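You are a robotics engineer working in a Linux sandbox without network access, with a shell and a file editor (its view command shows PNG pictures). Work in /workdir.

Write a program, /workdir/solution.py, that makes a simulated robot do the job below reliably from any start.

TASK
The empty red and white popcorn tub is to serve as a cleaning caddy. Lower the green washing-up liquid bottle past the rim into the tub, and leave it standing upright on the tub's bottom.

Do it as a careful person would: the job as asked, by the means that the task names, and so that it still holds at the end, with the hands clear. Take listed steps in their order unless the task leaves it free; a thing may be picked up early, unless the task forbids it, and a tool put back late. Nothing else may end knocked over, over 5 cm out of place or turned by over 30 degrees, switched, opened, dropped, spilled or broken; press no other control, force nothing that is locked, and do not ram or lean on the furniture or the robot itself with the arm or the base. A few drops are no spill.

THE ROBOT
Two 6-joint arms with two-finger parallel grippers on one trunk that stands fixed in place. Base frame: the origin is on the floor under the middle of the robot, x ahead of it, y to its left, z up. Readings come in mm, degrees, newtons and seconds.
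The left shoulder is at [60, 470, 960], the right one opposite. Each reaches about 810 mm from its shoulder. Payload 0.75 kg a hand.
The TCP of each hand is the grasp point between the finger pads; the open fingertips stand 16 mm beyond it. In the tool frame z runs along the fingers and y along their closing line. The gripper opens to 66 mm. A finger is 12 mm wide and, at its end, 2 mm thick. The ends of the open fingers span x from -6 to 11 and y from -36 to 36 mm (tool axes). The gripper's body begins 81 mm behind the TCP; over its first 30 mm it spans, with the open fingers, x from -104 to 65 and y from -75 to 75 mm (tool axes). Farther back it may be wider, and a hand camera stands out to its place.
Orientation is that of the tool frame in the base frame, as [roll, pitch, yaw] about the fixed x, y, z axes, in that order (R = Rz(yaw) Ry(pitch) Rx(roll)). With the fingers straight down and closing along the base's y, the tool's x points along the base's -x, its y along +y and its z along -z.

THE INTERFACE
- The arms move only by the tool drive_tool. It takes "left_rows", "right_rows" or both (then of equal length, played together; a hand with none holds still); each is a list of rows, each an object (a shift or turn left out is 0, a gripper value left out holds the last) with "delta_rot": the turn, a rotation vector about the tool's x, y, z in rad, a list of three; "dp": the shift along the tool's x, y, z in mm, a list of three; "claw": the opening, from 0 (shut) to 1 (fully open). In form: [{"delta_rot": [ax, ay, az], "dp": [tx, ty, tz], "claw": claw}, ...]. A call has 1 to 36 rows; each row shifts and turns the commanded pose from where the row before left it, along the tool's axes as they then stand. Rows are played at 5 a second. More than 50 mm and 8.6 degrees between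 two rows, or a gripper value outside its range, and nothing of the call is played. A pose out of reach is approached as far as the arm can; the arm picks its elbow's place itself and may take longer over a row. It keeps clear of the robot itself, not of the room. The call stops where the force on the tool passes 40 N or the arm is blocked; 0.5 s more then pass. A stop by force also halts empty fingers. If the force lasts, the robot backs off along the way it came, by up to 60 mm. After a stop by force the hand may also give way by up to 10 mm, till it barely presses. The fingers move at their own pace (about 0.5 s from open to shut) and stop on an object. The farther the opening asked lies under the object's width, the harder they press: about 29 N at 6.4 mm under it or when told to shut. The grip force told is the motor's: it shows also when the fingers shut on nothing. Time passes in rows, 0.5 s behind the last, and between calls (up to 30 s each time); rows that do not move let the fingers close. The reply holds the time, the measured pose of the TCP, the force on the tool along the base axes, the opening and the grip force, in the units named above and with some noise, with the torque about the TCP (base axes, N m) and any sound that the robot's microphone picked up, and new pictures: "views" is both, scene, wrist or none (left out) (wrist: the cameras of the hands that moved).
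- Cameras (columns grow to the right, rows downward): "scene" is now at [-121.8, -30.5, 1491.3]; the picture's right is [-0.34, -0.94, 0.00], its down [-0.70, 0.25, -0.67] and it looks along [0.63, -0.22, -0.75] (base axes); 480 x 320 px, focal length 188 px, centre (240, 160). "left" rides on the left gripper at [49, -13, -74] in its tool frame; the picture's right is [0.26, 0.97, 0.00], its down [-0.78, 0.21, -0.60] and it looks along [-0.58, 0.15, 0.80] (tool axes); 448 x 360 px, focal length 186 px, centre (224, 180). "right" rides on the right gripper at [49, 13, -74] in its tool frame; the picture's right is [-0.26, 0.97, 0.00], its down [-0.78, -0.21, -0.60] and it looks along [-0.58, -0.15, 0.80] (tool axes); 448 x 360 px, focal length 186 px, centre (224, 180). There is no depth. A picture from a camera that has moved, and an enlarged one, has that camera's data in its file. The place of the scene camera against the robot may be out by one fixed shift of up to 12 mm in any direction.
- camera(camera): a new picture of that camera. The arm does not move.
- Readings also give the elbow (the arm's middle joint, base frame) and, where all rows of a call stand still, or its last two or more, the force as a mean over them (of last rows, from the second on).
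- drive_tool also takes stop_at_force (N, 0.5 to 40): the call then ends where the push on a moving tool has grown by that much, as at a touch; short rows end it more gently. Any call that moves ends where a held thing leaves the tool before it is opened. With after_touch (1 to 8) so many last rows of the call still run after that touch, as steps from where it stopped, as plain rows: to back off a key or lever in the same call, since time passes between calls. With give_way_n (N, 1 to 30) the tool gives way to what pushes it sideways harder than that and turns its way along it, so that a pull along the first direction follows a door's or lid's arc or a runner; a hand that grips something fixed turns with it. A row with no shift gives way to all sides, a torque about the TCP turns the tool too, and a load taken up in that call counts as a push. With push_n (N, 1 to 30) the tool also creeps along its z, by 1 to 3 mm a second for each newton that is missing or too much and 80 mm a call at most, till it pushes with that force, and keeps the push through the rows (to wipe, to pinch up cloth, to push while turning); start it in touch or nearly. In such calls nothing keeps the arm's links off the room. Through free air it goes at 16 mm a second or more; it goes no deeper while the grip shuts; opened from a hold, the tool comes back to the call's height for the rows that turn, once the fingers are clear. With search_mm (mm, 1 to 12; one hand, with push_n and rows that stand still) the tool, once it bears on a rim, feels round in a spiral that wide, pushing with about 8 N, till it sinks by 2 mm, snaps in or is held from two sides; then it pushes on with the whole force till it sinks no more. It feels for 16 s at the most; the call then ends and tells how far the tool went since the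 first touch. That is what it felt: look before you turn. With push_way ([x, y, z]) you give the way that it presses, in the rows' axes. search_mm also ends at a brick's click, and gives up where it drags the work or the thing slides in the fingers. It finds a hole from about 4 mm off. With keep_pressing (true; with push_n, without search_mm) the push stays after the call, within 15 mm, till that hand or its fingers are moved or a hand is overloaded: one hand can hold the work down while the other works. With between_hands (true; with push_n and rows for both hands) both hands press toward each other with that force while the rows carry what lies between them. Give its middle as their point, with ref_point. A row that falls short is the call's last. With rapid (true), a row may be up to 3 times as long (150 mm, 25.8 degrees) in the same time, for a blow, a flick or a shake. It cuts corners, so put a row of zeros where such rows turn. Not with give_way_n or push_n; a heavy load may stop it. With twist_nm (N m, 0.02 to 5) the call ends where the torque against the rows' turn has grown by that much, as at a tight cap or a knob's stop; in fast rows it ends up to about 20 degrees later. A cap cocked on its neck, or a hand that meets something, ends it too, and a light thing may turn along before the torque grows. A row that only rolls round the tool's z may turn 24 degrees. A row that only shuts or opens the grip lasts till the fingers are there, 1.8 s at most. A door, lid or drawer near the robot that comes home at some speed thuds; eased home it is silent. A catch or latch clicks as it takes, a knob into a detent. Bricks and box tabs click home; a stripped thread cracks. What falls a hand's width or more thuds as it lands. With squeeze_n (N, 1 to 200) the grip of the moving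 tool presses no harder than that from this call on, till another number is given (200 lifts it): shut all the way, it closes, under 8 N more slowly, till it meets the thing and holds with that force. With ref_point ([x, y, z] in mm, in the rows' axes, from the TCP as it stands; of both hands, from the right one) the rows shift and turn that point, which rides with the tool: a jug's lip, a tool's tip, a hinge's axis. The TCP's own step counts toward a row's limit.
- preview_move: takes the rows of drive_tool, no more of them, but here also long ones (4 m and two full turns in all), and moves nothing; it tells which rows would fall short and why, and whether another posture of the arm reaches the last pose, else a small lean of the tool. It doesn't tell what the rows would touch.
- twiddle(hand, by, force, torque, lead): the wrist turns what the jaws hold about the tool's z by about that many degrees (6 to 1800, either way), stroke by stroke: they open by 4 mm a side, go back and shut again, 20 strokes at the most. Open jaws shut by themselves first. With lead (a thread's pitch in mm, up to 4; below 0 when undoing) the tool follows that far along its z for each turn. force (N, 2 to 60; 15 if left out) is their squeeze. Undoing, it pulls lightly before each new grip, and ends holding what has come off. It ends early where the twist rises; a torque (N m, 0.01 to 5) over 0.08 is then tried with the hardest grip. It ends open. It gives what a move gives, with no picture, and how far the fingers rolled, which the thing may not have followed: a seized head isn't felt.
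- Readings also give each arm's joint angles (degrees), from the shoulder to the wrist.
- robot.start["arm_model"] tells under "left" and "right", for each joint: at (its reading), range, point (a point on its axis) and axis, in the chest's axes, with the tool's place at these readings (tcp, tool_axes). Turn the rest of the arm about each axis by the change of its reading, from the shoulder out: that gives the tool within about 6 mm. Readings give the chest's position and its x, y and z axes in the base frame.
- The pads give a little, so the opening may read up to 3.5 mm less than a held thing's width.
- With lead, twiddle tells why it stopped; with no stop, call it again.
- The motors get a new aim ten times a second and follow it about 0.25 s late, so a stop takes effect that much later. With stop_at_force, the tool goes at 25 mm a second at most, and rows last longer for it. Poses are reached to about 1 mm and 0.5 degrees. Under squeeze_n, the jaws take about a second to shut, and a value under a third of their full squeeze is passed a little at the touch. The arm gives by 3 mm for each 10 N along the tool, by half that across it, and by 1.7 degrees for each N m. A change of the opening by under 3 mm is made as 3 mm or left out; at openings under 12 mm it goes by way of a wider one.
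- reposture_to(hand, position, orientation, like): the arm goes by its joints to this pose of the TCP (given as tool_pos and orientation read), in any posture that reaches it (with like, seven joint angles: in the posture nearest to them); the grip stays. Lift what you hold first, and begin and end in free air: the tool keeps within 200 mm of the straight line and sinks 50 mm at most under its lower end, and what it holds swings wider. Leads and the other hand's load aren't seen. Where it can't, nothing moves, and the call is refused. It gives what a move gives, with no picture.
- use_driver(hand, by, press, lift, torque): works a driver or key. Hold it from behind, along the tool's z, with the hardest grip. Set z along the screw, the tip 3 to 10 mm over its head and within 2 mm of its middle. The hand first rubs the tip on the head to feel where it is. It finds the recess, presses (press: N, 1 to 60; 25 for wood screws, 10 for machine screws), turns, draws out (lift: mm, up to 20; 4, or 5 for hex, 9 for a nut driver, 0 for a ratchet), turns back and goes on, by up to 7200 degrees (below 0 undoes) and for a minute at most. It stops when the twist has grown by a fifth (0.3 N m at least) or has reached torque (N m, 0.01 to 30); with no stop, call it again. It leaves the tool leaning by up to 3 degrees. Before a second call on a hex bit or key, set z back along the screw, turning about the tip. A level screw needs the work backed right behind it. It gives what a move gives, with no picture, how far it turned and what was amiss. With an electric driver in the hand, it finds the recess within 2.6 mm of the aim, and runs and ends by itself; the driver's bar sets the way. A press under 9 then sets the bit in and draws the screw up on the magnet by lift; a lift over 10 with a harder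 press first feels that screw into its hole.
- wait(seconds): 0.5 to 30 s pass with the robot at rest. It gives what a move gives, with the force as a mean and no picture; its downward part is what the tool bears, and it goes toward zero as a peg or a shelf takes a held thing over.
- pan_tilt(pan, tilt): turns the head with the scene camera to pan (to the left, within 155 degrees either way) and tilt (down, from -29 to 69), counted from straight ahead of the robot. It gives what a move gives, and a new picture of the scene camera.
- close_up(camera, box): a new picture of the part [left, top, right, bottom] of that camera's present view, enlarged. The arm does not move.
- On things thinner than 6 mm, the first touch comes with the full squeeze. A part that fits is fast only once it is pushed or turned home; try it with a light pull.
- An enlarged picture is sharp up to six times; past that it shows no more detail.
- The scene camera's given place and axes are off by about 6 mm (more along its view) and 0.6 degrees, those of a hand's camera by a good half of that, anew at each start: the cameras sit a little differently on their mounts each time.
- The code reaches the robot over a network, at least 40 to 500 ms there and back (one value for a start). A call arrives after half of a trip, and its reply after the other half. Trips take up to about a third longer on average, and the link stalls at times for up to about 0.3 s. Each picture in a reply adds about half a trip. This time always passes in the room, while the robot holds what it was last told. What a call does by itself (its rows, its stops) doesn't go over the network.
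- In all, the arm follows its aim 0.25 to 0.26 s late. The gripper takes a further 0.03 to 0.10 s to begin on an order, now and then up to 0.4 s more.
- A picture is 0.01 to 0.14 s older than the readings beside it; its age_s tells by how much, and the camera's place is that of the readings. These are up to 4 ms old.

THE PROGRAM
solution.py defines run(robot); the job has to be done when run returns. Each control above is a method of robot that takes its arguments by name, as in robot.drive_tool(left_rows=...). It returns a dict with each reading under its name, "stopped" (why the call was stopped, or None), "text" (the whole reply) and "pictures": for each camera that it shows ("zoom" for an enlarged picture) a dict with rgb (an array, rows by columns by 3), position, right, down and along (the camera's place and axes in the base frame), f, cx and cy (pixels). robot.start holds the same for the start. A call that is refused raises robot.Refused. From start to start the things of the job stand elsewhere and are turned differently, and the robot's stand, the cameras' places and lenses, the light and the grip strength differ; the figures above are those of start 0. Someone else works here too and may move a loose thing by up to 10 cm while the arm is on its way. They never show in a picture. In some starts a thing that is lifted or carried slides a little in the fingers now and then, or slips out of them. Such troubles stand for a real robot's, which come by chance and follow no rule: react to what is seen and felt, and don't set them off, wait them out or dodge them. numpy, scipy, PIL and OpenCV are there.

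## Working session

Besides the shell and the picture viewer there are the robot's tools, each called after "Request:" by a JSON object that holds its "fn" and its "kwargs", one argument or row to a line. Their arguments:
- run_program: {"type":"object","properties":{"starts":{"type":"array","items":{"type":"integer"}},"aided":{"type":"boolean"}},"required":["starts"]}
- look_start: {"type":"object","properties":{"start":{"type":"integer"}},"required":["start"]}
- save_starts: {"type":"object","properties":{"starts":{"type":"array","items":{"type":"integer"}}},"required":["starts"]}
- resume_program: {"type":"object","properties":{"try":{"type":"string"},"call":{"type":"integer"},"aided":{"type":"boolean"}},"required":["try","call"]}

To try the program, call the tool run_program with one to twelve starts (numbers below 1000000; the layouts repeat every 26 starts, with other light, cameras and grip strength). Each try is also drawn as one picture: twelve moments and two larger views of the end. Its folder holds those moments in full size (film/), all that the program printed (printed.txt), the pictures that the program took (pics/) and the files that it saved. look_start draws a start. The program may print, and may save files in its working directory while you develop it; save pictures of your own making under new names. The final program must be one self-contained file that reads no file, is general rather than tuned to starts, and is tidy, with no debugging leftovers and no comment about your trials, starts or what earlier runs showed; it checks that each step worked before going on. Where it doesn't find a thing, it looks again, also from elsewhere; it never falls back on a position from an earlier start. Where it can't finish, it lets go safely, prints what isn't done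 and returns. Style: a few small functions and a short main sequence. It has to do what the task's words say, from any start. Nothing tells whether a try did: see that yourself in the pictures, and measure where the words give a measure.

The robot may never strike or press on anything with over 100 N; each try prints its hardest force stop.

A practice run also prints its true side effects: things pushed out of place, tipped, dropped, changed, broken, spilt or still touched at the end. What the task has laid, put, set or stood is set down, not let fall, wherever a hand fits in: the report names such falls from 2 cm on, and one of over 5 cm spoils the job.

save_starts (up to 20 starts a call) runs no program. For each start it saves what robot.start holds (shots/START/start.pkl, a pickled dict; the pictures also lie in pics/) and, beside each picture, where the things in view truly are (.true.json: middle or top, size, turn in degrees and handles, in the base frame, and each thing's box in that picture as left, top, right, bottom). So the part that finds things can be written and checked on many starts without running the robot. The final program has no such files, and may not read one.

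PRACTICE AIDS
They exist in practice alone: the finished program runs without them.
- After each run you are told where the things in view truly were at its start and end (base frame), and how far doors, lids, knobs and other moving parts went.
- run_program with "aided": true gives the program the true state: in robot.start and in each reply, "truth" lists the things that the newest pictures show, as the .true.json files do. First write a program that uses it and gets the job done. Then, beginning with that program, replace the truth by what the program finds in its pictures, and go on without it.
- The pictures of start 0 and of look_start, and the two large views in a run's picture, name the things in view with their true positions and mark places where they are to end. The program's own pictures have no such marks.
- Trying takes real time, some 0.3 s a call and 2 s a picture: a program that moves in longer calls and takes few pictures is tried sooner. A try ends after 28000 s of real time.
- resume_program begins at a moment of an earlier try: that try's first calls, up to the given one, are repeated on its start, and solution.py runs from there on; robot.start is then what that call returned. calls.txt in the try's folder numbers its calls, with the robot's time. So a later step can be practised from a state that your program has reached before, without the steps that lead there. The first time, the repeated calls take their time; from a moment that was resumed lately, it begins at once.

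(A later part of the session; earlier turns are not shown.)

```bash
cd /workdir && cat build.sh && ls && ls src && wc -l src/*.py && cat src/head.py src/vision.py
```

```text
#!/bin/bash
cd /workdir
{ cat src/head.py; for f in vision things rig job "$@"; do echo; echo; cat src/$f.py; done; } > solution.py
python3 -c "import ast;ast.parse(open('/workdir/solution.py').read())" && wc -l solution.py
an.py
build.sh
dev.py
g1.py
mont.py
ov.py
pics
pnp.py
prof.py
prof2.py
prof3.py
prof4.py
rect.py
rect2.py
rect3.py
rect4.py
rect5.py
runs
shots
solution.py
src
start0
t1.py
t2.py
v1.py
v2.py
v3.py
v4.py
v5.py
collect.py
debug.py
exp.py
head.py
job.py
rig.py
things.py
vision.py
   19 src/collect.py
   46 src/debug.py
   17 src/exp.py
    8 src/head.py
  219 src/job.py
   81 src/rig.py
   61 src/things.py
  176 src/vision.py
  627 total
"""Stands the washing-up liquid bottle upright in the popcorn tub. Lengths in mm."""
from typing import NamedTuple

import cv2
import numpy as np
from scipy.spatial.transform import Rotation

UP = np.array([0.0, 0.0, 1.0])
GREEN, WHITE, RED, BLACK, STRIPED, LABELLED = range(6)


def ramp(value, low, high):
    return np.clip((value - low) / (high - low), 0, 1)


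def colours(rgb):
    """How well each colour fits each of the colour classes."""
    r, g, b = np.moveaxis(rgb, -1, 0)
    top, low = rgb.max(-1), rgb.min(-1)
    chroma = (top - low) / (top + 10)
    green = ramp((g - np.maximum(r, b)) / (g + 10), 0.08, 0.2)
    white = ramp(chroma, 0.48, 0.34) * ramp(top, 60, 90) * (1 - green)
    red = ramp((g - b) / np.maximum(r - b, 1), 0.36, 0.24) * ramp((r - np.maximum(g, b)) / (r + 10), 0.2, 0.35)
    black = ramp(chroma, 0.4, 0.3) * ramp(top, 90, 60)
    return np.stack([green, white, red, black, np.maximum(white, red), np.maximum(white, green)], -1)


class View:
    """A picture with its camera."""

    def __init__(self, picture):
        self.rgb = cv2.GaussianBlur(picture["rgb"].astype(np.float32), (0, 0), 0.8)
        self.eye = np.array(picture["position"], float)
        self.axes = np.array([picture["right"], picture["down"], picture["along"]], float)
        self.f = picture["f"]
        self.centre = np.array([picture["cx"], picture["cy"]])
        self.size = np.array(self.rgb.shape[1::-1])

    def project(self, points):
        local = (points - self.eye) @ self.axes.T
        depth = np.maximum(local[..., 2], 1.0)
        return self.centre + self.f * local[..., :2] / depth[..., None], depth

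    def ray(self, pixel):
        """The step along a pixel's line of sight for each mm of depth."""
        return np.append((pixel - self.centre) / self.f, 1) @ self.axes

    def register(self, seen, known):
        """Shifts and turns the camera so that a thing seen at one pose stands at the known one."""
        turn = known.turn * seen.turn.inv()
        self.eye, self.axes = known.place + turn.apply(self.eye - seen.place), turn.apply(self.axes)

    def sample(self, pixels):
        pixels = pixels.astype(np.float32) - 0.5
        return cv2.remap(self.rgb, pixels[..., 0], pixels[..., 1], cv2.INTER_LINEAR, borderMode=cv2.BORDER_REPLICATE)


class Pose(NamedTuple):
    """Where the middle of a thing's foot (or the TCP) is, and how the thing is turned."""
    place: np.ndarray
    turn: Rotation

    def at(self, height):
        return self.place + self.turn.apply([0, 0, height])

    def shifted(self, shift):
        return Pose(self.place + shift, self.turn)

    def tilt(self):
        return np.degrees(np.arccos(np.clip(self.turn.apply(UP)[2], -1, 1)))


class Shape:
    """A body of oval sections, given as rows of (height, half width, half thickness)."""

    def __init__(self, profile, paint, squareness=0.0):
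        rows = np.array(profile, float)
        along = np.r_[0, np.cumsum(np.linalg.norm(np.diff(rows[:, :2], axis=0), axis=1))]
        steps = np.linspace(0, along[-1], int(along[-1] / 1.5))
        z, a, b = (np.interp(steps, along, column)[:, None] for column in rows.T)
        angle = np.linspace(0, 2 * np.pi, 97)
        bulge = 1 + squareness * (a / b - 1) * np.sin(2 * angle) ** 2
        self.points = np.stack(np.broadcast_arrays(a * bulge * np.cos(angle), b * bulge * np.sin(angle), z), -1)
        ring = self.points[:, :-1]
        tangent = (np.roll(ring, -1, 1) - np.roll(ring, 1, 1))[:, np.r_[:96, 0]]
        normals = np.cross(tangent, np.gradient(self.points, axis=0))
        self.normals = normals / np.linalg.norm(normals, axis=-1, keepdims=True)
        self.rings = self.points[np.searchsorted(steps, along[1:-1]), ::3]
        self.paint = paint

    def mask(self, pose, view):
        pixels, _ = view.project(self.rings @ pose.turn.as_matrix().T + pose.place)
        pixels = (np.clip(pixels - 0.5, -4000, 4000) * 8).astype(np.int32)
        mask = np.zeros(view.rgb.shape[:2], np.uint8)
        for pair in zip(pixels, pixels[1:]):
            cv2.fillConvexPoly(mask, cv2.convexHull(np.vstack(pair)), 1, shift=3)
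        return mask

    def outline(self, pose, view):
        """Points on the outline in that view, their outward directions in the picture and their colour classes."""
        turn = pose.turn.as_matrix()
        facing = (self.normals * ((view.eye - pose.place) @ turn - self.points)).sum(-1)
        both = np.concatenate([self.points, self.normals], -1)
        found = []
        for one, other in ((np.s_[:-1], np.s_[1:]), (np.s_[:, :-1], np.s_[:, 1:])):
            flips = facing[one] * facing[other] < 0
            share = (facing[one][flips] / (facing[one] - facing[other])[flips])[:, None]
            found.append(both[one][flips] * (1 - share) + both[other][flips] * share)
        local, normals = np.split(np.vstack(found), 2, axis=1)
        points = local @ turn.T + pose.place
        pixels, depth = view.project(points)
        outward = normals @ turn.T @ view.axes[:2].T
        outward /= np.linalg.norm(outward, axis=1, keepdims=True) + 1e-9
        keep = np.flatnonzero((depth > 20) & np.all((pixels > 4) & (pixels < view.size - 4), axis=1))
        column, row = (pixels[keep] + 2.5 * outward[keep]).astype(int).T
        keep = keep[self.mask(pose, view)[row, column] == 0]
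        keep = keep[np.unique((pixels[keep] // 3) @ [1, 1000], return_index=True)[1]]
        return points[keep], outward[keep], self.paint(local[keep])


def edge_offsets(view, points, outward, paint, reach):
    """How far outward (mm) the true edge lies from each point, NaN where none shows within reach,
    and which of the points the black robot covers."""
    pixels, depth = view.project(points)
    span = max(3, int(reach * view.f / np.median(depth)))
    steps = np.arange(-span - 4, span + 5)
    lines = view.sample(pixels[:, None] + steps[:, None] * outward[:, None])
    classes = colours(lines)
    own = cv2.morphologyEx(classes[np.arange(len(points)), :, paint], cv2.MORPH_CLOSE, np.ones((1, 7)))
    inside, outside = (own[:, :-8] + own[:, 2:-6]) / 2, (own[:, 6:-2] + own[:, 8:]) / 2
    change = np.linalg.norm(np.sqrt(lines[:, 2:]) - np.sqrt(lines[:, :-2]), axis=-1)
    clear = inside * (1 - outside) * (1 - classes[:, 7:-1, BLACK])
    best = (change[:, 3:-3] * clear * np.exp(-(steps[4:-4] / span) ** 2 / 2)).argmax(1)
    each = np.arange(len(points))
    before, peak, after = (change[each, best + k] for k in (2, 3, 4))
    fine = np.clip((after - before) / (2 * np.maximum(2 * peak - before - after, 1e-3)), -1, 1)
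    offsets = np.where((clear[each, best] > 0.3) & (peak > 0.6), (best - span + fine) * depth / view.f, np.nan)
    return offsets, np.isnan(offsets) & (classes[:, [span + 1, span + 7], BLACK].max(1) > 0.5)


def fit(shape, guess, views, spread, hidden=None):
    """Moves a guess till the shape's outline lies on the edges in the views.

    spread: how far the guess may be out along x, y, z (mm) and about them (degrees).
    hidden: tells which points something else hides from an eye.
    Returns the pose and the share of its visible outline that lies on an edge.
    """
    stiffness = np.diag(np.r_[spread[:3], np.radians(spread[3:])] ** -2.0)
    pose, support = guess, 0.0
    for reach in (30, 20, 14, 10, 7, 5, 3, 3):
        slopes, misses, covered = [], [], 0
        for view in views:
            points, outward, paint = shape.outline(pose, view)
            if hidden:
                shown = ~hidden(points, view.eye)
                points, outward, paint = points[shown], outward[shown], paint[shown]
            if len(points) < 10:
                continue
            lean = (outward * (view.project(points)[0] - view.centre)).sum(1) / view.f
            push = np.c_[outward, -lean] @ view.axes
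            slopes.append(np.c_[push, np.cross(points - pose.place, push)])
            offsets, dark = edge_offsets(view, points, outward, paint, reach)
            misses.append(offsets)
            covered += dark.sum()
        if not slopes:
            return guess, 0.0
        slope, miss = np.vstack(slopes), np.concatenate(misses)
        seen = np.isfinite(miss)
        slope, miss = slope[seen], miss[seen]
        drift = np.r_[pose.place - guess.place, (pose.turn * guess.turn.inv()).as_rotvec()]
        step = np.zeros(6)
        for scale in reach * np.array([1, 0.6, 0.4, 0.25, 0.25]):
            weight = 60 / len(seen) / scale ** 2 / (1 + ((miss - slope @ step) / scale) ** 2)
            step = np.linalg.solve((slope.T * weight) @ slope + stiffness, (slope.T * weight) @ miss - stiffness @ drift)
        pose = Pose(pose.place + step[:3], Rotation.from_rotvec(step[3:]) * pose.turn)
        support = np.exp(-((miss - slope @ step) / 2.2) ** 2).sum() / max(len(seen) - covered, len(seen) / 2)
    return pose, support


def best_fit(shape, guesses, views, spread, hidden=None):
    """The best of the fits from several guesses, or None where the views do not show the shape."""
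    fits = [fit(shape, guess, views, spread, hidden) for guess in guesses]
    pose, support = max(fits, key=lambda found: found[1], default=(None, 0))
    return pose if support > 0.4 else None
```

```bash
cd /workdir && cat src/things.py src/rig.py
```

```text
RIM_HEIGHT, RIM_RADIUS, TUB_FLOOR = 137.0, 83.0, 6.0
COLLAR_HEIGHT = 201.0

TUB = Shape(
    [(0, 1, 1), (0, 63, 63), (132, 80, 80), (133, 82.3, 82.3), (134.5, 83, 83), (136, 82.3, 82.3), (137, 81, 81),
     (137, 1, 1)],
    lambda points: np.where(points[:, 2] > 130, WHITE, STRIPED))
BOTTLE = Shape(
    [(0, 1, 1), (0, 33.1, 17.5), (4, 37.4, 24), (12, 37.5, 24.6), (30, 38.1, 25.2), (50, 37.2, 23.3), (70, 33, 24),
     (90, 36.9, 25), (110, 38.9, 25), (125, 38.6, 25), (140, 34.6, 21.5), (155, 27.7, 18.5), (170, 21.6, 17),
     (183, 15.5, 15), (194.4, 13, 13), (194.4, 15.5, 15.5), (210.1, 15.5, 15.5), (210.1, 9.6, 9.6), (223, 9.6, 9.6),
     (225, 7, 7), (225, 1, 1)],
    lambda points: np.select([points[:, 2] > 193, abs(points[:, 2] - 65) < 33], [WHITE, LABELLED], GREEN),
    squareness=0.2)


def upright(place, yaw=0.0):
    return Pose(place, Rotation.from_euler("z", yaw, degrees=True))


def patches(view, colour):
    """The pixels of the largest patches of a colour; narrow gaps do not part them."""
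    mask = (colours(view.rgb)[..., colour] > 0.5).astype(np.uint8)
    gap = int(view.f / 55)
    count, labels = cv2.connectedComponents(cv2.morphologyEx(mask, cv2.MORPH_CLOSE, np.ones((gap, gap))))
    found = [np.argwhere(labels == label)[:, ::-1] + 0.5 for label in range(1, count)]
    return sorted((pixels for pixels in found if len(pixels) > 2 * gap ** 2), key=len, reverse=True)[:6]


def tub_guesses(view):
    """Places for the tub behind each red patch, as far off as its width tells."""
    for pixels in patches(view, RED):
        ray = view.ray(pixels.mean(0))
        for width in (120, 145):
            wall = view.eye + ray * view.f * width / (np.ptp(pixels[:, 0]) + 1)
            yield upright(wall + 55 * np.r_[ray[:2] / np.linalg.norm(ray[:2]), -1])


def bottle_guesses(view, level):
    """Poses for a bottle that stands at this height behind each green patch."""
    for pixels in patches(view, GREEN):
        ray = view.ray(pixels.mean(0))
        for height in (95, 135):
            middle = view.eye + ray * (level + height - view.eye[2]) / ray[2]
            for yaw in (0, 60, 120):
                yield upright(middle - height * UP, yaw)


def behind_wall(tub):
    """A test for the points that the tub's wall hides from an eye above it."""
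    def hidden(points, eye):
        rim = tub.at(RIM_HEIGHT)
        crossing = eye + (points - eye) * ((rim[2] - eye[2]) / (points[:, 2] - eye[2]))[:, None]
        inside = np.linalg.norm((points - rim)[:, :2], axis=1) < RIM_RADIUS
        return inside & (points[:, 2] < rim[2]) & (np.linalg.norm(crossing - rim, axis=1) > RIM_RADIUS - 10)
    return hidden


def nearby(pose, step):
    """A pose and its neighbours along each axis."""
    return [pose.shifted(shift) for shift in step * np.vstack([np.zeros(3), np.eye(3), -np.eye(3)])]
SHOULDER = {"left": np.array([60.0, 470.0, 960.0]), "right": np.array([60.0, -470.0, 960.0])}


def about_z(angle):
    return Rotation.from_rotvec(angle * UP)


def polar(hand, point):
    """Bearing, distance and height of a point, counted from that arm's shoulder."""
    x, y, z = point - SHOULDER[hand]
    return np.array([np.arctan2(y, x), np.hypot(x, y), z])


def cartesian(hand, bearing, distance, height):
    return SHOULDER[hand] + [distance * np.cos(bearing), distance * np.sin(bearing), height]


def reaching(hand, point, pitch, roll=0.0, back=0.0):
    """The tool pose that points away from the shoulder, pitch degrees downward, back mm short of a point."""
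    bearing, distance, height = polar(hand, point)
    turn = about_z(bearing) * Rotation.from_euler("YZ", [90 + pitch, roll], degrees=True)
    return Pose(cartesian(hand, bearing, distance - back, height), turn)


class Rig:
    """The robot with its latest readings."""

    def __init__(self, robot):
        self.robot = robot
        self.readings = robot.start
        self.lenses = dict(robot.start["pictures"])

    def tool(self, hand="right"):
        turn = Rotation.from_euler("xyz", self.readings[hand + "_orientation"], degrees=True)
        return Pose(np.array(self.readings[hand + "_tool_pos"], float), turn)

    def drive(self, hand, rows, **options):
        self.readings = self.robot.drive_tool(**{hand + "_rows": rows}, **options)
        return self.readings["stopped"]

    def sweep(self, hand, goal, step, **options):
        """One call that swings the tool round the shoulder to a pose; returns why it stopped, if it did."""
        start = self.tool(hand)
        first, last = polar(hand, start.place), polar(hand, goal.place)
        lean = about_z(-first[0]) * start.turn
        change = (lean.inv() * about_z(-last[0]) * goal.turn).as_rotvec()
        length = max(np.linalg.norm(goal.place - start.place), 300 * np.linalg.norm(change))
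        rows, before = [], start
        for share in np.linspace(0, 1, int(min(36, length // step + 1)) + 1)[1:]:
            where = first + share * (last - first)
            pose = Pose(cartesian(hand, *where), about_z(where[0]) * lean * Rotation.from_rotvec(share * change))
            rows.append({"dp": before.turn.inv().apply(pose.place - before.place).tolist(),
                         "delta_rot": (before.turn.inv() * pose.turn).as_rotvec().tolist()})
            before = pose
        return self.drive(hand, rows, **options)

    def move(self, hand, goal, within=8.0, step=20.0, tries=3):
        """Goes to a pose, making up for what the arm falls short; returns the distance left."""
        for _ in range(tries):
            stopped = self.sweep(hand, goal, step)
            left = np.linalg.norm(self.tool(hand).place - goal.place)
            if stopped or left < within:
                break
        return left

    def picture(self, camera):
        self.lenses[camera] = self.robot.camera(camera=camera)["pictures"][camera]
        return View(self.lenses[camera])

    def turn_head(self, pan, tilt):
        self.readings = self.robot.pan_tilt(pan=pan, tilt=tilt)
        self.lenses["scene"] = self.readings["pictures"]["scene"]

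    def close_up(self, camera, point, radius):
        """An enlarged view of a ball round a point, from a camera that has not moved since its last picture."""
        whole = View(self.lenses[camera])
        middle, depth = whole.project(point)
        half = whole.size / 2 * np.clip(2 * radius * whole.f / depth / whole.size[1], 1 / 6, 1)
        middle = np.clip(middle, half, whole.size - half)
        box = np.r_[middle - half, middle + half].round().astype(int).tolist()
        return View(self.robot.close_up(camera=camera, box=box)["pictures"]["zoom"])
```

```bash
cd /workdir && cat src/job.py src/debug.py; cat g1.py dev.py
```

```text
GAZES = ((-10, 45), (-30, 45), (10, 45), (-10, 30), (-10, 60))
PITCH = 12.0
ATTEMPTS = 6
CARRY_HEIGHT = RIM_HEIGHT + 35
LIFTING_REACH = 625.0
COLLAR_GAP, NOZZLE_GAP = 21.0, 8.0
REST = np.array([280.0, -340.0, 1020.0])


class Trouble(Exception):
    """A step did not work."""


def clear_view(rig):
    """Draws both hands back and aside, out of the head's sight."""
    for hand, x, z in (("left", 250, 1000), ("right", 280, 1020)):
        tool = rig.tool(hand)
        rig.move(hand, Pose(np.array([x, tool.place[1], z], float), tool.turn), within=20, step=30)
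    rig.move("right", Pose(REST, rig.tool().turn), within=20, step=30)
    aim_left_camera(rig, np.radians(-45))


def aim_left_camera(rig, bearing):
    rig.move("left", reaching("left", cartesian("left", bearing, 300, 0), 62), within=10, step=30)
    rig.picture("left")


def overviews(rig):
    """Views from the head, in one direction after another."""
    for pan, tilt in GAZES:
        rig.turn_head(pan, tilt)
        head = View(rig.lenses["scene"])
        yield rig.close_up("scene", head.eye + 1000 * head.axes[2], 330)


def find_tub(rig):
    for view in overviews(rig):
        tub = best_fit(TUB, tub_guesses(view), [view], (60, 60, 60, 1, 1, 0.01))
        tub = tub and best_fit(TUB, [tub], [rig.close_up("scene", tub.at(70), 130)], (30, 30, 30, 0.3, 0.3, 0.01))
        if tub:
            aim_left_camera(rig, polar("left", tub.place)[0] - 0.05)
            return upright(tub.place)
    raise Trouble("the tub is not to be seen")


def find_bottle(rig, tub):
    for view in overviews(rig):
        bottle = best_fit(BOTTLE, bottle_guesses(view, tub.place[2]), [view], (30, 30, 4, 1, 1, 40), behind_wall(tub))
        if bottle:
            return bottle
    raise Trouble("no standing bottle is to be seen")


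def approach(rig, bottle):
    """Brings the open fingers round the collar, steering by the hand's camera."""
    for back, above, pitch, within in ((140, 70, 45, 30), (70, 15, PITCH, 10), (32, 0, PITCH, 6), (0, 0, PITCH, 4)):
        def goal():
            return reaching("right", bottle.at(COLLAR_HEIGHT) + above * UP, pitch, back=back)
        for _ in range(4):
            rig.move("right", goal(), within=within * 0.7, step=25 if back > 50 else 10)
            bottle = best_fit(BOTTLE, nearby(bottle, 20), [rig.picture("right")], (25, 25, 15, 3, 3, 10))
            if not bottle:
                raise Trouble("the bottle is no longer where it was seen")
            if np.linalg.norm(goal().place - rig.tool().place) < within:
                break
        else:
            raise Trouble("the hand does not come to the bottle's collar")
    return bottle


def holds(rig, width=NOZZLE_GAP):
    return width < rig.readings["right_finger_gap"] < 36


def grasp(rig, bottle):
    bottle = approach(rig, bottle)
    rig.drive("right", [{"claw": 0}])
    if not holds(rig, COLLAR_GAP):
        raise Trouble("the fingers did not close on the bottle's collar")
    rig.attitude = np.array([PITCH, 0.0])
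    return upright(bottle.at(COLLAR_HEIGHT) - COLLAR_HEIGHT * UP, bottle.turn.as_euler("zyx", degrees=True)[0])


def measure(rig, tub, bottle):
    """The tub and the bottle over or in it, seen together from the head and the left hand."""
    middle = (tub.place + bottle.at(225)) / 2
    front = rig.close_up("scene", middle, 220)
    moved = best_fit(TUB, [tub], [front], (30, 30, 2, 0.3, 0.3, 0.01))
    tub = upright(moved.place) if moved else find_tub(rig)
    side = rig.close_up("left", middle, 240)
    seen = best_fit(TUB, nearby(tub, 20), [side], (30, 30, 30, 3, 3, 0.01))
    if seen:
        side.register(seen, tub)
    views = [front, side] if seen else [front]
    bottle = best_fit(BOTTLE, nearby(bottle, 20), views, (30, 30, 20, 5, 5, 10), behind_wall(tub))
    if not bottle:
        raise Trouble("the bottle is not to be seen at the tub")
    return tub, bottle


def carry(rig, bottle, foot, straighten=False, tries=1):
    """Moves the held bottle so that its foot comes to a place; returns where it should now be."""
    tool = rig.tool()
    held = Pose(tool.turn.inv().apply(bottle.place - tool.place), tool.turn.inv() * bottle.turn)
    if straighten:
        ahead, aside, _ = about_z(-polar("right", tool.place)[0]).apply(bottle.turn.apply(UP))
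        rig.attitude = rig.attitude + np.degrees([-ahead, aside])
    place = foot
    for _ in range(3):
        goal = reaching("right", place, *rig.attitude)
        place = foot - goal.turn.apply(held.place)
    rig.move("right", goal, within=8, step=15, tries=tries)
    if not holds(rig):
        raise Trouble("the bottle slipped out of the fingers")
    tool = rig.tool()
    return Pose(tool.place + tool.turn.apply(held.place), tool.turn * held.turn)


def bring_over(rig, tub, bottle):
    """Lifts the bottle above the rim and swings it to the near side of the tub."""
    bottle = carry(rig, bottle, bottle.at(CARRY_HEIGHT), tries=3)
    if not holds(rig, COLLAR_GAP):
        raise Trouble("the bottle slid down in the fingers")
    bearing, distance, _ = polar("right", tub.place)
    height = polar("right", bottle.place)[2]
    return carry(rig, bottle, cartesian("right", bearing, min(distance - 25, LIFTING_REACH), height))


def lower(rig, tub, bottle):
    """Takes the bottle down to just above the tub's bottom, centring it on the way."""
    for step in range(12):
        tub, bottle = measure(rig, tub, bottle)
        offset = (bottle.place - tub.place) * [1, 1, 0]
        miss, height = np.linalg.norm(offset), bottle.place[2] - tub.place[2]
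        if miss < 14 and height < 35:
            return tub, bottle
        reach = polar("right", bottle.place)[1]
        if reach > max(LIFTING_REACH + 20, polar("right", tub.place)[1] + 25):
            raise Trouble("the bottle is beyond the tub")
        if miss < 20:
            foot = tub.at(max(height - 55, 22))
        elif miss < 45:
            foot = tub.at(min(height, max(height - 55, RIM_HEIGHT + 20)))
        elif height > RIM_HEIGHT + 15:
            foot = tub.at(CARRY_HEIGHT) + 0.15 * offset
        else:
            foot = tub.at(CARRY_HEIGHT) + offset
        bottle = carry(rig, bottle, foot, straighten=bottle.tilt() > (5 if step else 2))
    raise Trouble("the bottle does not come to the middle of the tub")


def touch_down(rig, drop):
    """Sinks till the bottle bears on something, about drop mm below; tells whether it did."""
    return bool(rig.sweep("right", rig.tool().shifted(-(drop + 20) * UP), step=2, stop_at_force=8))


def set_down(rig, tub, bottle):
    for _ in range(3):
        before = rig.tool().place
        touched = touch_down(rig, bottle.place[2] - tub.at(TUB_FLOOR)[2])
        tub, bottle = measure(rig, tub, bottle.shifted(rig.tool().place - before))
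        if touched and bottle.place[2] < tub.at(TUB_FLOOR + 5)[2]:
            return tub, bottle
    raise Trouble("the bottle does not come to rest on the tub's bottom")


def put_back(rig, origin):
    """Sets the bottle down where it was taken from or, if it is below the rim already, where it is."""
    if rig.tool().place[2] > origin.place[2] + RIM_HEIGHT:
        _, distance, height = polar("right", rig.tool().place)
        aside = cartesian("right", polar("right", origin.place)[0], distance, height)
        rig.sweep("right", reaching("right", aside, *rig.attitude), step=15)
        rig.move("right", origin.shifted(50 * UP), step=10)
    touch_down(rig, rig.tool().place[2] - origin.place[2])


def withdraw(rig):
    """Opens the hand and takes it up and back to its resting place."""
    rig.drive("right", [{"claw": 1}, {}])
    rig.move("right", reaching("right", rig.tool().place + 85 * UP, PITCH + 5, back=50), within=15, step=10)
    rig.move("right", reaching("right", REST, 60), within=25, step=30)


def transfer(rig, tub, bottle):
    """Takes the bottle and stands it in the tub; whatever happens, the hand ends empty and clear."""
    try:
        bottle = grasp(rig, bottle)
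        origin = rig.tool()
        try:
            return set_down(rig, *lower(rig, tub, bring_over(rig, tub, bottle)))
        except Trouble:
            if holds(rig):
                put_back(rig, origin)
            raise
    finally:
        withdraw(rig)


def stands_in(tub, bottle):
    offset = bottle.place - tub.at(TUB_FLOOR)
    return np.linalg.norm(offset[:2]) < 35 and abs(offset[2]) < 8 and bottle.tilt() < 6


def run(robot):
    rig = Rig(robot)
    clear_view(rig)
    for _ in range(ATTEMPTS):
        try:
            tub = find_tub(rig)
            bottle = find_bottle(rig, tub)
            if not stands_in(tub, bottle):
                tub, bottle = transfer(rig, tub, bottle)
            if stands_in(*measure(rig, tub, bottle)):
                print("Done: the bottle stands upright in the tub.")
                return
            print("Setback: the bottle does not stand upright in the tub.")
        except Trouble as trouble:
            print(f"Setback: {trouble}.")
    print("Not done: the bottle does not stand upright in the tub.")
np.set_printoptions(precision=1,suppress=True,linewidth=200)
_F=open('debug.txt','w')
def _p(*a): _print(*a,file=_F,flush=True)
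_print=print
def print(*a): _print(*a); _p('>>>',*a)
_TRUE={}; _RIG=[None]
def _note(r):
    for t in r.get('truth',[]) or []:
        if 'centre' in t and t['name'] in('washing-up liquid','popcorn tub'): _TRUE[t['name'][0]]=t
    return r
class _Spy:
    def __init__(s,r): s._r=r; s.n=0; _note(r.start)
    def __getattr__(s,k):
        a=getattr(s._r,k)
        if k in('start','Refused'): return a
        def f(**kw):
            r=_note(a(**kw)); s.n+=1
            if k=='drive_tool' and 'right_rows' in kw:
                _p(f"  #{s.n} t{r['time_s']:.0f} n{len(kw['right_rows'])} p",np.array(r['right_tool_pos']),'j',np.array(r['right_joint angles'])[[1,4,5]],'F',np.array(r['right_contact_force']),'gap',r['right_finger_gap'],r['right_grip_force'],(r['stopped'] or '')[:75])
            return r
        return f
_fit=fit; _S=[]
def fit(*a,**k):
    r=_fit(*a,**k); _S.append(r[1]); return r
_bf=best_fit; _L=[]
def best_fit(shape,guesses,views,spread,hidden=None):
    _S.clear(); r=_bf(shape,guesses,views,spread,hidden); s=max(_S,default=0)
    k='w' if shape is BOTTLE else 'p'; t=_TRUE.get(k); h=112.5 if k=='w' else 67.5
    _L.append((k,r,[v.__dict__.copy() for v in views],dict(_TRUE)))
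    _p('   fit',k,len(views),f'{s:.2f}',*(() if r is None else (r.at(h),f'tilt {r.tilt():.1f}')),*(('| err',r.at(h)-t['centre'],'tilt',t.get('tilt')) if t and r else ('| true',t and t['centre'])))
    return r
_me=measure
def measure(rig,tub,bottle):
    T,B=_me(rig,tub,bottle)
    if len(_TRUE)==2:
        _p('   MEAS foot',B.place-T.place,'relerr',(B.at(112.5)-T.at(67.5))-(np.array(_TRUE['w']['centre'])-_TRUE['p']['centre']),'tilt %.1f'%B.tilt(),_TRUE['w'].get('tilt'))
    else: _p('   MEAS foot',B.place-T.place,'tilt %.1f'%B.tilt())
    return T,B
_run=run
def run(robot):
    import pickle
    try: _run(_Spy(robot))
    finally:
        for k,r,vs,t in _L:
            for v in vs: v['rgb']=v['rgb'].astype(np.uint8)
        pickle.dump([(k,r and (r.place,r.turn.as_rotvec()),vs,t) for k,r,vs,t in _L],open('log.pkl','wb'))
from dev import *
import re,sys
from scipy.spatial.transform import Rotation as R
for d in sorted(sum([glob.glob(f'runs/{p}_*') for p in sys.argv[1:]],[])):
    run=os.path.basename(d); L=logs(run)
    G=[(p,vs[0]) for i,(k,p,vs,t) in enumerate(L) if k=='w' and p and len(vs)==1 and vs[0].eye[2]<1200 and L[i+1][0]=='p']
    txt=open(d+'/debug.txt').read().split('\n'); seqs=[]; cur=None
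    for l in txt:
        m=re.search(r'p \[(.*?)\].*gap ([\d.]+) ?([\d.]*)',l)
        if not m: continue
        g=float(m.group(2))
        if g<60:
            if cur is None: cur=[]; seqs.append(cur); z0=float(m.group(1).split()[2])
            if not cur or cur[-1][0]!=g: cur.append((g,m.group(3),int(float(m.group(1).split()[2])-z0)))
        else: cur=None
    # tool axes from camera axes
    A=np.array([[-0.26,0.97,0],[-0.78,-0.21,-0.60],[-0.58,-0.15,0.80]])
    for (p,v),s in zip(G,seqs):
        Rt=v.axes.T@A; tcp=v.eye-Rt@[49,13,-74]
        print(run,'collar in tool',Rt.T@(p.at(201)-tcp),'yaw %.0f'%((np.degrees(np.arctan2(*(Rt.T@p.turn.apply([1,0,0]))[[1,2]]))+90)%180-90),'axis',np.degrees(Rt.T@p.turn.apply(UP))[1:],s)
import json,glob,pickle,os
for f in ('head','vision','things'): exec(open(f'/workdir/src/{f}.py').read())
np.set_printoptions(precision=1,suppress=True,linewidth=200)
def load(f):
    d=json.load(open(f[:-4]+'.json')); d['rgb']=cv2.imread(f)[...,::-1].copy(); return View(d)
def up(x,y,z,yaw=0): return Pose(np.array([x,y,z],float),Rotation.from_euler('z',yaw,degrees=True))
def draw(view,items,S=2):
    im=cv2.resize(view.rgb.astype(np.uint8),None,fx=S,fy=S,interpolation=cv2.INTER_CUBIC)
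    for shape,pose in items:
        P,o,c=shape.outline(pose,view)
        if len(P)==0: continue
        px,_=view.project(P); e,_=edge_offsets(view,P,o,c,3)
        for p,ee in zip(px,e): cv2.circle(im,tuple(((p*S-.5)*8).astype(int)),7,(255,255,0) if np.isfinite(ee) else (255,0,255),-1,cv2.LINE_AA,3)
    return im
def tile(ims,cols,w=640,out='pics/m.png'):
    h=int(w*.75); o=[]
    for i in ims:
        s=min(w/i.shape[1],h/i.shape[0]); i=cv2.resize(i,None,fx=s,fy=s,interpolation=cv2.INTER_AREA); c=np.zeros((h,w,3),np.uint8); c[:i.shape[0],:i.shape[1]]=i[:h,:w]; o.append(c)
    while len(o)%cols: o.append(o[0]*0)
    cv2.imwrite(out,np.vstack([np.hstack(o[i:i+cols]) for i in range(0,len(o),cols)])[...,::-1])
def asview(d):
    v=View.__new__(View); v.__dict__.update(d); return v
def collected():
    out=[]
    for f in sorted(glob.glob('runs/009_*/log.pkl')):
        V,T,_=pickle.load(open(f,'rb')); b=T['washing-up liquid']; t=T['popcorn tub']
        out.append(({k:asview(v) for k,v in V.items()},up(*b['centre'][:2],697,b['yaw']),up(*t['centre'][:2],697,t['yaw'])))
    return out
def logs(run):
    out=[]
    for k,r,vs,t in pickle.load(open(f'runs/{run}/log.pkl','rb')):
        for v in vs: v['rgb']=v['rgb'].astype(np.float32)
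        out.append((k,r and Pose(r[0],Rotation.from_rotvec(r[1])),[asview(v) for v in vs],t))
    return out
```

```bash
cd /workdir && ls runs | tail -40; python3 g1.py 011 016 2>&1 | cut -c1-330
```

```text
005_start2
005_start3
006_start3
007_start3
008_start3
009_start26
009_start27
009_start30
009_start32
009_start33
009_start34
009_start36
010_start0
010_start3
010_start4
011_start0
011_start1
011_start10
011_start12
011_start2
011_start5
011_start6
011_start7
011_start8
012_start6
013_start10
014_start6
015_start6
016_start12
016_start2
016_start26
016_start27
016_start29
016_start30
016_start31
016_start34
016_start36
016_start55
016_start6
016_start7
011_start0 collar in tool [ 0.  -2.3 -1.3] yaw 13 axis [  2.1 -13.2] [(27.8, '', 0), (27.5, '', 148)]
011_start1 collar in tool [ 0.2 -0.   1.2] yaw 82 axis [ -2.3 -13.7] [(29.9, '', 0), (29.6, '', 143), (27.6, '', 146), (27.3, '', 163), (26.8, '', 114)]
011_start10 collar in tool [-2.7 -0.2  1.6] yaw -53 axis [ 0.2 -9. ] [(26.3, '', 0), (0.0, '', 75)]
011_start10 collar in tool [-2.   1.4  0.2] yaw -53 axis [-0.1 -9.5] [(25.7, '', 0), (0.0, '', 83)]
011_start10 collar in tool [-0.8  1.4  0.2] yaw -52 axis [ 0.2 -9.3] [(25.5, '', 0), (24.6, '', 133), (23.7, '', 185)]
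011_start12 collar in tool [-1.1 -1.3 -0.7] yaw 41 axis [-4. -9.] [(29.6, '', 0), (28.6, '', 150), (27.4, '', 214)]
011_start2 collar in tool [-0.1  1.9  1. ] yaw -43 axis [ -0.1 -13.9] [(29.8, '', 0), (29.4, '', 134)]
011_start5 collar in tool [-0.4  2.   0.5] yaw -3 axis [ -3.1 -12.1] [(27.7, '', 0), (26.8, '', 171)]
011_start6 collar in tool [ 1.3 -1.4  1.3] yaw -32 axis [ -0.1 -14.2] [(29.1, '', 0)]
011_start7 collar in tool [-1.1 -2.5  1.2] yaw -41 axis [  2.3 -13. ] [(27.3, '', 0)]
011_start8 collar in tool [-2.4 -0.5  0.4] yaw 36 axis [ -0.3 -13.9] [(27.0, '', 0)]
016_start12 collar in tool [-1.1  2.2 -0.1] yaw 42 axis [-4. -9.] [(29.9, '26.5', 0), (0.0, '21.4', 83)]
016_start12 collar in tool [-1.7 -0.1 -0.3] yaw 37 axis [-4.8 -9.9] [(29.6, '26.7', 0)]
016_start2 collar in tool [-1.4  0.8 -0.5] yaw -43 axis [ -0.1 -14. ] [(28.8, '33.4', 0), (28.5, '32.6', 158)]
016_start26 collar in tool [-0.  -3.9  0.3] yaw 13 axis [  2.1 -13.6] [(28.7, '20.8', 0), (28.3, '20.9', 5)]
016_start27 collar in tool [ 0.5 -1.9  0.4] yaw 82 axis [ -1.9 -13.3] [(27.4, '23.5', 0), (27.3, '24.1', 142), (27.2, '23.4', 191)]
016_start29 collar in tool [-0.1 -2.3  1.1] yaw 63 axis [  4.4 -13.9] [(29.3, '33.3', 0), (0.0, '25.9', 83)]
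016_start29 collar in tool [-0.3 -1.8 -0.7] yaw 65 axis [  4.5 -14. ] [(28.1, '33.0', 0), (27.9, '32.6', 133)]
016_start30 collar in tool [-0.   1.3 -0.5] yaw -37 axis [ -1.4 -11.4] [(26.7, '25.9', 0)]
016_start31 collar in tool [-1.1  0.6  0.6] yaw -1 axis [ -2.9 -12.2] [(27.0, '32.8', 0)]
016_start34 collar in tool [-0.9  2.  -0.1] yaw 35 axis [ -1.1 -13.2] [(29.3, '26.0', 0)]
016_start36 collar in tool [-2.2  0.7  1.8] yaw -55 axis [ -0.5 -10. ] [(26.9, '33.2', 0), (0.0, '24.3', 97)]
016_start36 collar in tool [-1.5  1.   1.8] yaw -55 axis [ -0.4 -10.6] [(26.7, '33.0', 0), (0.0, '25.8', 91)]
016_start36 collar in tool [-2.9  0.2  1.4] yaw -56 axis [ -0.5 -10.8] [(26.9, '33.4', 0), (26.7, '32.9', 194), (25.4, '32.9', 130)]
016_start55 collar in tool [ 1.9 -3.9  1. ] yaw 64 axis [  4.5 -13.4] [(30.2, '25.2', 0)]
016_start6 collar in tool [-0.7 -1.6  1.4] yaw -32 axis [ -0.2 -13.7] [(29.1, '32.9', 0)]
016_start7 collar in tool [-1.4 -2.3  1.4] yaw -41 axis [  2.4 -13.1] [(27.3, '27.3', 0)]
```

```bash
cd /workdir && cat runs/016_*55*/debug.txt | cut -c1-200; ls runs/016_*55*/
```

```text
  #2 t4 n7 p [ 284.1 -257.9 1017.4] j [-8.5 -0.2 81.3] F [9.8 9.  2.1] gap 66.1 0.0 
  #3 t6 n3 p [ 277.4 -339.  1022.5] j [-19.2  -0.2  82.5] F [8.6 5.7 2.4] gap 66.1 0.1 
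   fit p 1 0.67 [536.7  57.3 761.4] tilt 1.7 | err [ 8.7  7.3 -3.6] tilt 0
   fit p 1 0.88 [532.8  57.4 764.1] tilt 1.5 | err [ 4.8  7.4 -0.9] tilt 0
   fit w 1 0.81 [ 575.3 -135.9  806.2] tilt 0.2 | err [ 7.3  7.1 -2.8] tilt 0
  #13 t20 n12 p [ 452.  -216.6  965. ] j [ 1.5  0.  15.5] F [-10.2  -4.3   0.6] gap 66.1 0.1 
   fit w 1 0.91 [ 564.8 -135.9  818.4] tilt 5.4 | err [-3.2  7.1  9.4] tilt 0
  #15 t24 n8 p [ 504.5 -171.7  923.3] j [ 22.8   0.5 -43.4] F [-7.8 -5.7  6.2] gap 66.1 0.2 
   fit w 1 0.98 [ 550.3 -124.6  815.9] tilt 3.9 | err [-17.7  18.4   6.9] tilt 0
  #17 t26 n1 p [ 493.  -158.   923.8] j [ 23.1  -0.6 -45.6] F [3.7 2.  6.3] gap 66.1 0.0 
   fit w 1 0.98 [ 549.3 -124.6  817.1] tilt 3.7 | err [-18.7  18.4   8.1] tilt 0
  #19 t28 n4 p [ 516.3 -139.9  902.9] j [ 29.2  -0.4 -43.1] F [-9.6 -7.6  4.5] gap 66.1 0.0 
  #20 t29 n1 p [ 519.8 -138.7  903.5] j [ 29.6   0.6 -42.9] F [-8.8 -7.3  5.3] gap 66.1 0.1 
   fit w 1 0.97 [ 550.  -126.   816.2] tilt 3.9 | err [-18.   17.    7.2] tilt 0
  #22 t32 n4 p [ 546.2 -120.6  905.9] j [ 33.    0.6 -38.7] F [-11.4  -8.1   4.3] gap 66.1 0.1 
   fit w 1 0.97 [ 554.8 -127.2  816.4] tilt 4.9 | err [-13.2  15.8   7.4] tilt 0
  #24 t35 n1 p [ 547.1 -120.5  906. ] j [ 33.1   0.3 -38.6] F [-9.3 -7.1  4.5] gap 30.2 25.2 
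  #25 t38 n12 p [ 548.8 -117.9 1037.7] j [ 16.8   0.8 -11.6] F [  0.8   1.7 -15.6] gap 30.2 24.4 
  #26 t40 n3 p [ 547.4 -121.4 1077.6] j [ 13.5  -1.8 -10.6] F [  4.9   2.8 -12.6] gap 30.2 24.7 
  #27 t43 n10 p [ 474.1   -8.6 1102.8] j [15.8  4.  -9.1] F [-13.2 -12.1  -7.3] gap 30.2 24.7 
   fit p 1 0.60 [533.   57.2 764.6] tilt 0.3 | err [ 5.   7.2 -0.4] tilt 0
   fit p 1 0.83 [520.1  67.3 741.6] tilt 3.1 | err [ -7.9  17.3 -23.4] tilt 0
   fit w 2 0.76 [ 502.9   -9.4 1006. ] tilt 5.1 | err [ 4.9  7.6 -3. ] tilt 5
   MEAS foot [-21.9 -60.8 196.9] relerr [-0.3  0.7 -2.6] tilt 5.1 5
  #30 t46 n6 p [ 515.4   59.6 1080.4] j [32.2  0.3  8.6] F [-16.5 -17.5  -8.8] gap 30.2 24.4 
   fit p 1 0.59 [532.4  57.3 764.6] tilt 0.2 | err [ 4.4  7.3 -0.4] tilt 0
   fit p 1 0.83 [520.6  66.7 741.1] tilt 3.1 | err [ -7.4  16.7 -23.9] tilt 0
   fit w 2 0.89 [533.2  52.  985.5] tilt 2.7 | err [ 5.2  6.  -1.5] tilt 3
   MEAS foot [ -4.3  -7.2 176. ] relerr [ 0.6 -1.3 -1.1] tilt 2.7 3
  #33 t50 n4 p [ 523.4   66.7 1030.9] j [36.8 -2.   2.4] F [2.9 2.2 1.4] gap 30.2 24.5 
   fit p 1 0.60 [532.9  57.6 764.6] tilt 0.2 | err [ 4.9  7.6 -0.4] tilt 0
   fit p 1 0.73 [520.6  66.8 741. ] tilt 2.6 | err [ -7.4  16.8 -24. ] tilt 0
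   fit w 2 0.77 [525.1  72.5 938. ] tilt 1.6 | err [ 3.1  7.5 -0. ] tilt 2
   MEAS foot [-10.6  13.3 128.4] relerr [-2.   0.1  0.4] tilt 1.6 2
  #36 t53 n4 p [534.   55.1 976.7] j [40.3 -3.  -5.4] F [0.5 3.  1.5] gap 30.2 24.7 
   fit p 1 0.61 [533.   57.3 764.6] tilt 0.3 | err [ 5.   7.3 -0.4] tilt 0
   fit p 1 0.74 [520.5  67.2 741.5] tilt 2.4 | err [ -7.5  17.2 -23.5] tilt 0
   fit w 2 0.74 [553.7  46.2 881.9] tilt 2.5 | err [ 5.7  6.2 -1.1] tilt 3
   MEAS foot [ 16.1 -13.1  72.4] relerr [ 0.5 -0.9 -0.7] tilt 2.5 3
  #39 t56 n2 p [517.6  67.6 972. ] j [40.4  1.6 -6.3] F [ 3.7  5.2 -0.7] gap 30.2 24.5 
   fit p 1 0.60 [532.9  57.1 765. ] tilt 0.3 | err [ 4.9  7.1 -0. ] tilt 0
   fit p 1 0.75 [520.8  66.7 740.7] tilt 2.3 | err [ -7.2  16.7 -24.3] tilt 0
   fit w 2 0.67 [534.   60.1 878.6] tilt 2.3 | err [3.  7.1 0.6] tilt 3
   MEAS foot [-2.7  0.7 68.7] relerr [-2.1  0.3  0.6] tilt 2.3 3
  #42 t60 n4 p [519.5  68.7 929.9] j [ 44.7  -1.  -11.8] F [1.6 2.6 1.9] gap 30.2 25.0 
   fit p 1 0.68 [532.3  57.1 765.6] tilt 0.2 | err [4.3 7.1 0.6] tilt 0
   fit p 1 0.74 [520.   67.5 741.8] tilt 2.8 | err [ -8.   17.5 -23.2] tilt 0
   fit w 2 0.89 [539.2  60.7 836.9] tilt 1.7 | err [ 5.2  5.7 -0.1] tilt 2
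   MEAS foot [ 5.2  0.7 26.3] relerr [ 0.7 -1.2 -0.7] tilt 1.7 2
  #45 t65 n21 p [520.1  69.2 909.6] j [ 47.1  -0.4 -14.6] F [ 0.9  0.2 -0.9] gap 30.2 24.4 stopped in row 14 (right hand): the force on the tool changed by as much as
   fit p 1 0.67 [532.3  57.1 765.4] tilt 0.3 | err [4.3 7.1 0.4] tilt 0
   fit p 1 0.79 [520.2  67.1 741.7] tilt 3.0 | err [ -7.8  17.1 -23.3] tilt 0
   fit w 2 0.89 [541.   60.6 816.4] tilt 1.9 | err [6.  5.6 0.4] tilt 2
   MEAS foot [7.7 0.2 6. ] relerr [ 1.6 -1.1 -0. ] tilt 1.9 2
  #48 t68 n2 p [520.2  69.4 910.3] j [ 47.1  -0.6 -14.8] F [-6.7 -5.1  1.5] gap 66.1 0.1 
  #49 t71 n10 p [488.9  33.6 982.1] j [ 31.4   1.4 -10.8] F [11.2 13.5 -5. ] gap 66.1 0.0 
  #50 t75 n15 p [ 280.7 -340.6 1027.9] j [-40.3   1.5  52.2] F [6.9 5.4 2.5] gap 66.1 0.1 
   fit p 1 0.70 [532.6  57.3 764.8] tilt 0.3 | err [ 4.6  7.3 -0.2] tilt 0
   fit p 1 0.78 [520.4  67.  741.5] tilt 3.0 | err [ -7.6  17.  -23.5] tilt 0
   fit w 2 0.78 [537.9  60.9 815.1] tilt 1.7 | err [6.9 6.9 0.1] tilt 0
   MEAS foot [8.3 3.2 5.4] relerr [ 2.1 -0.1  0.3] tilt 1.7 0
>>> Done: the bottle stands upright in the tub.
calls.txt
debug.txt
film
film.png
log.pkl
pics
printed.txt
solution.py
```

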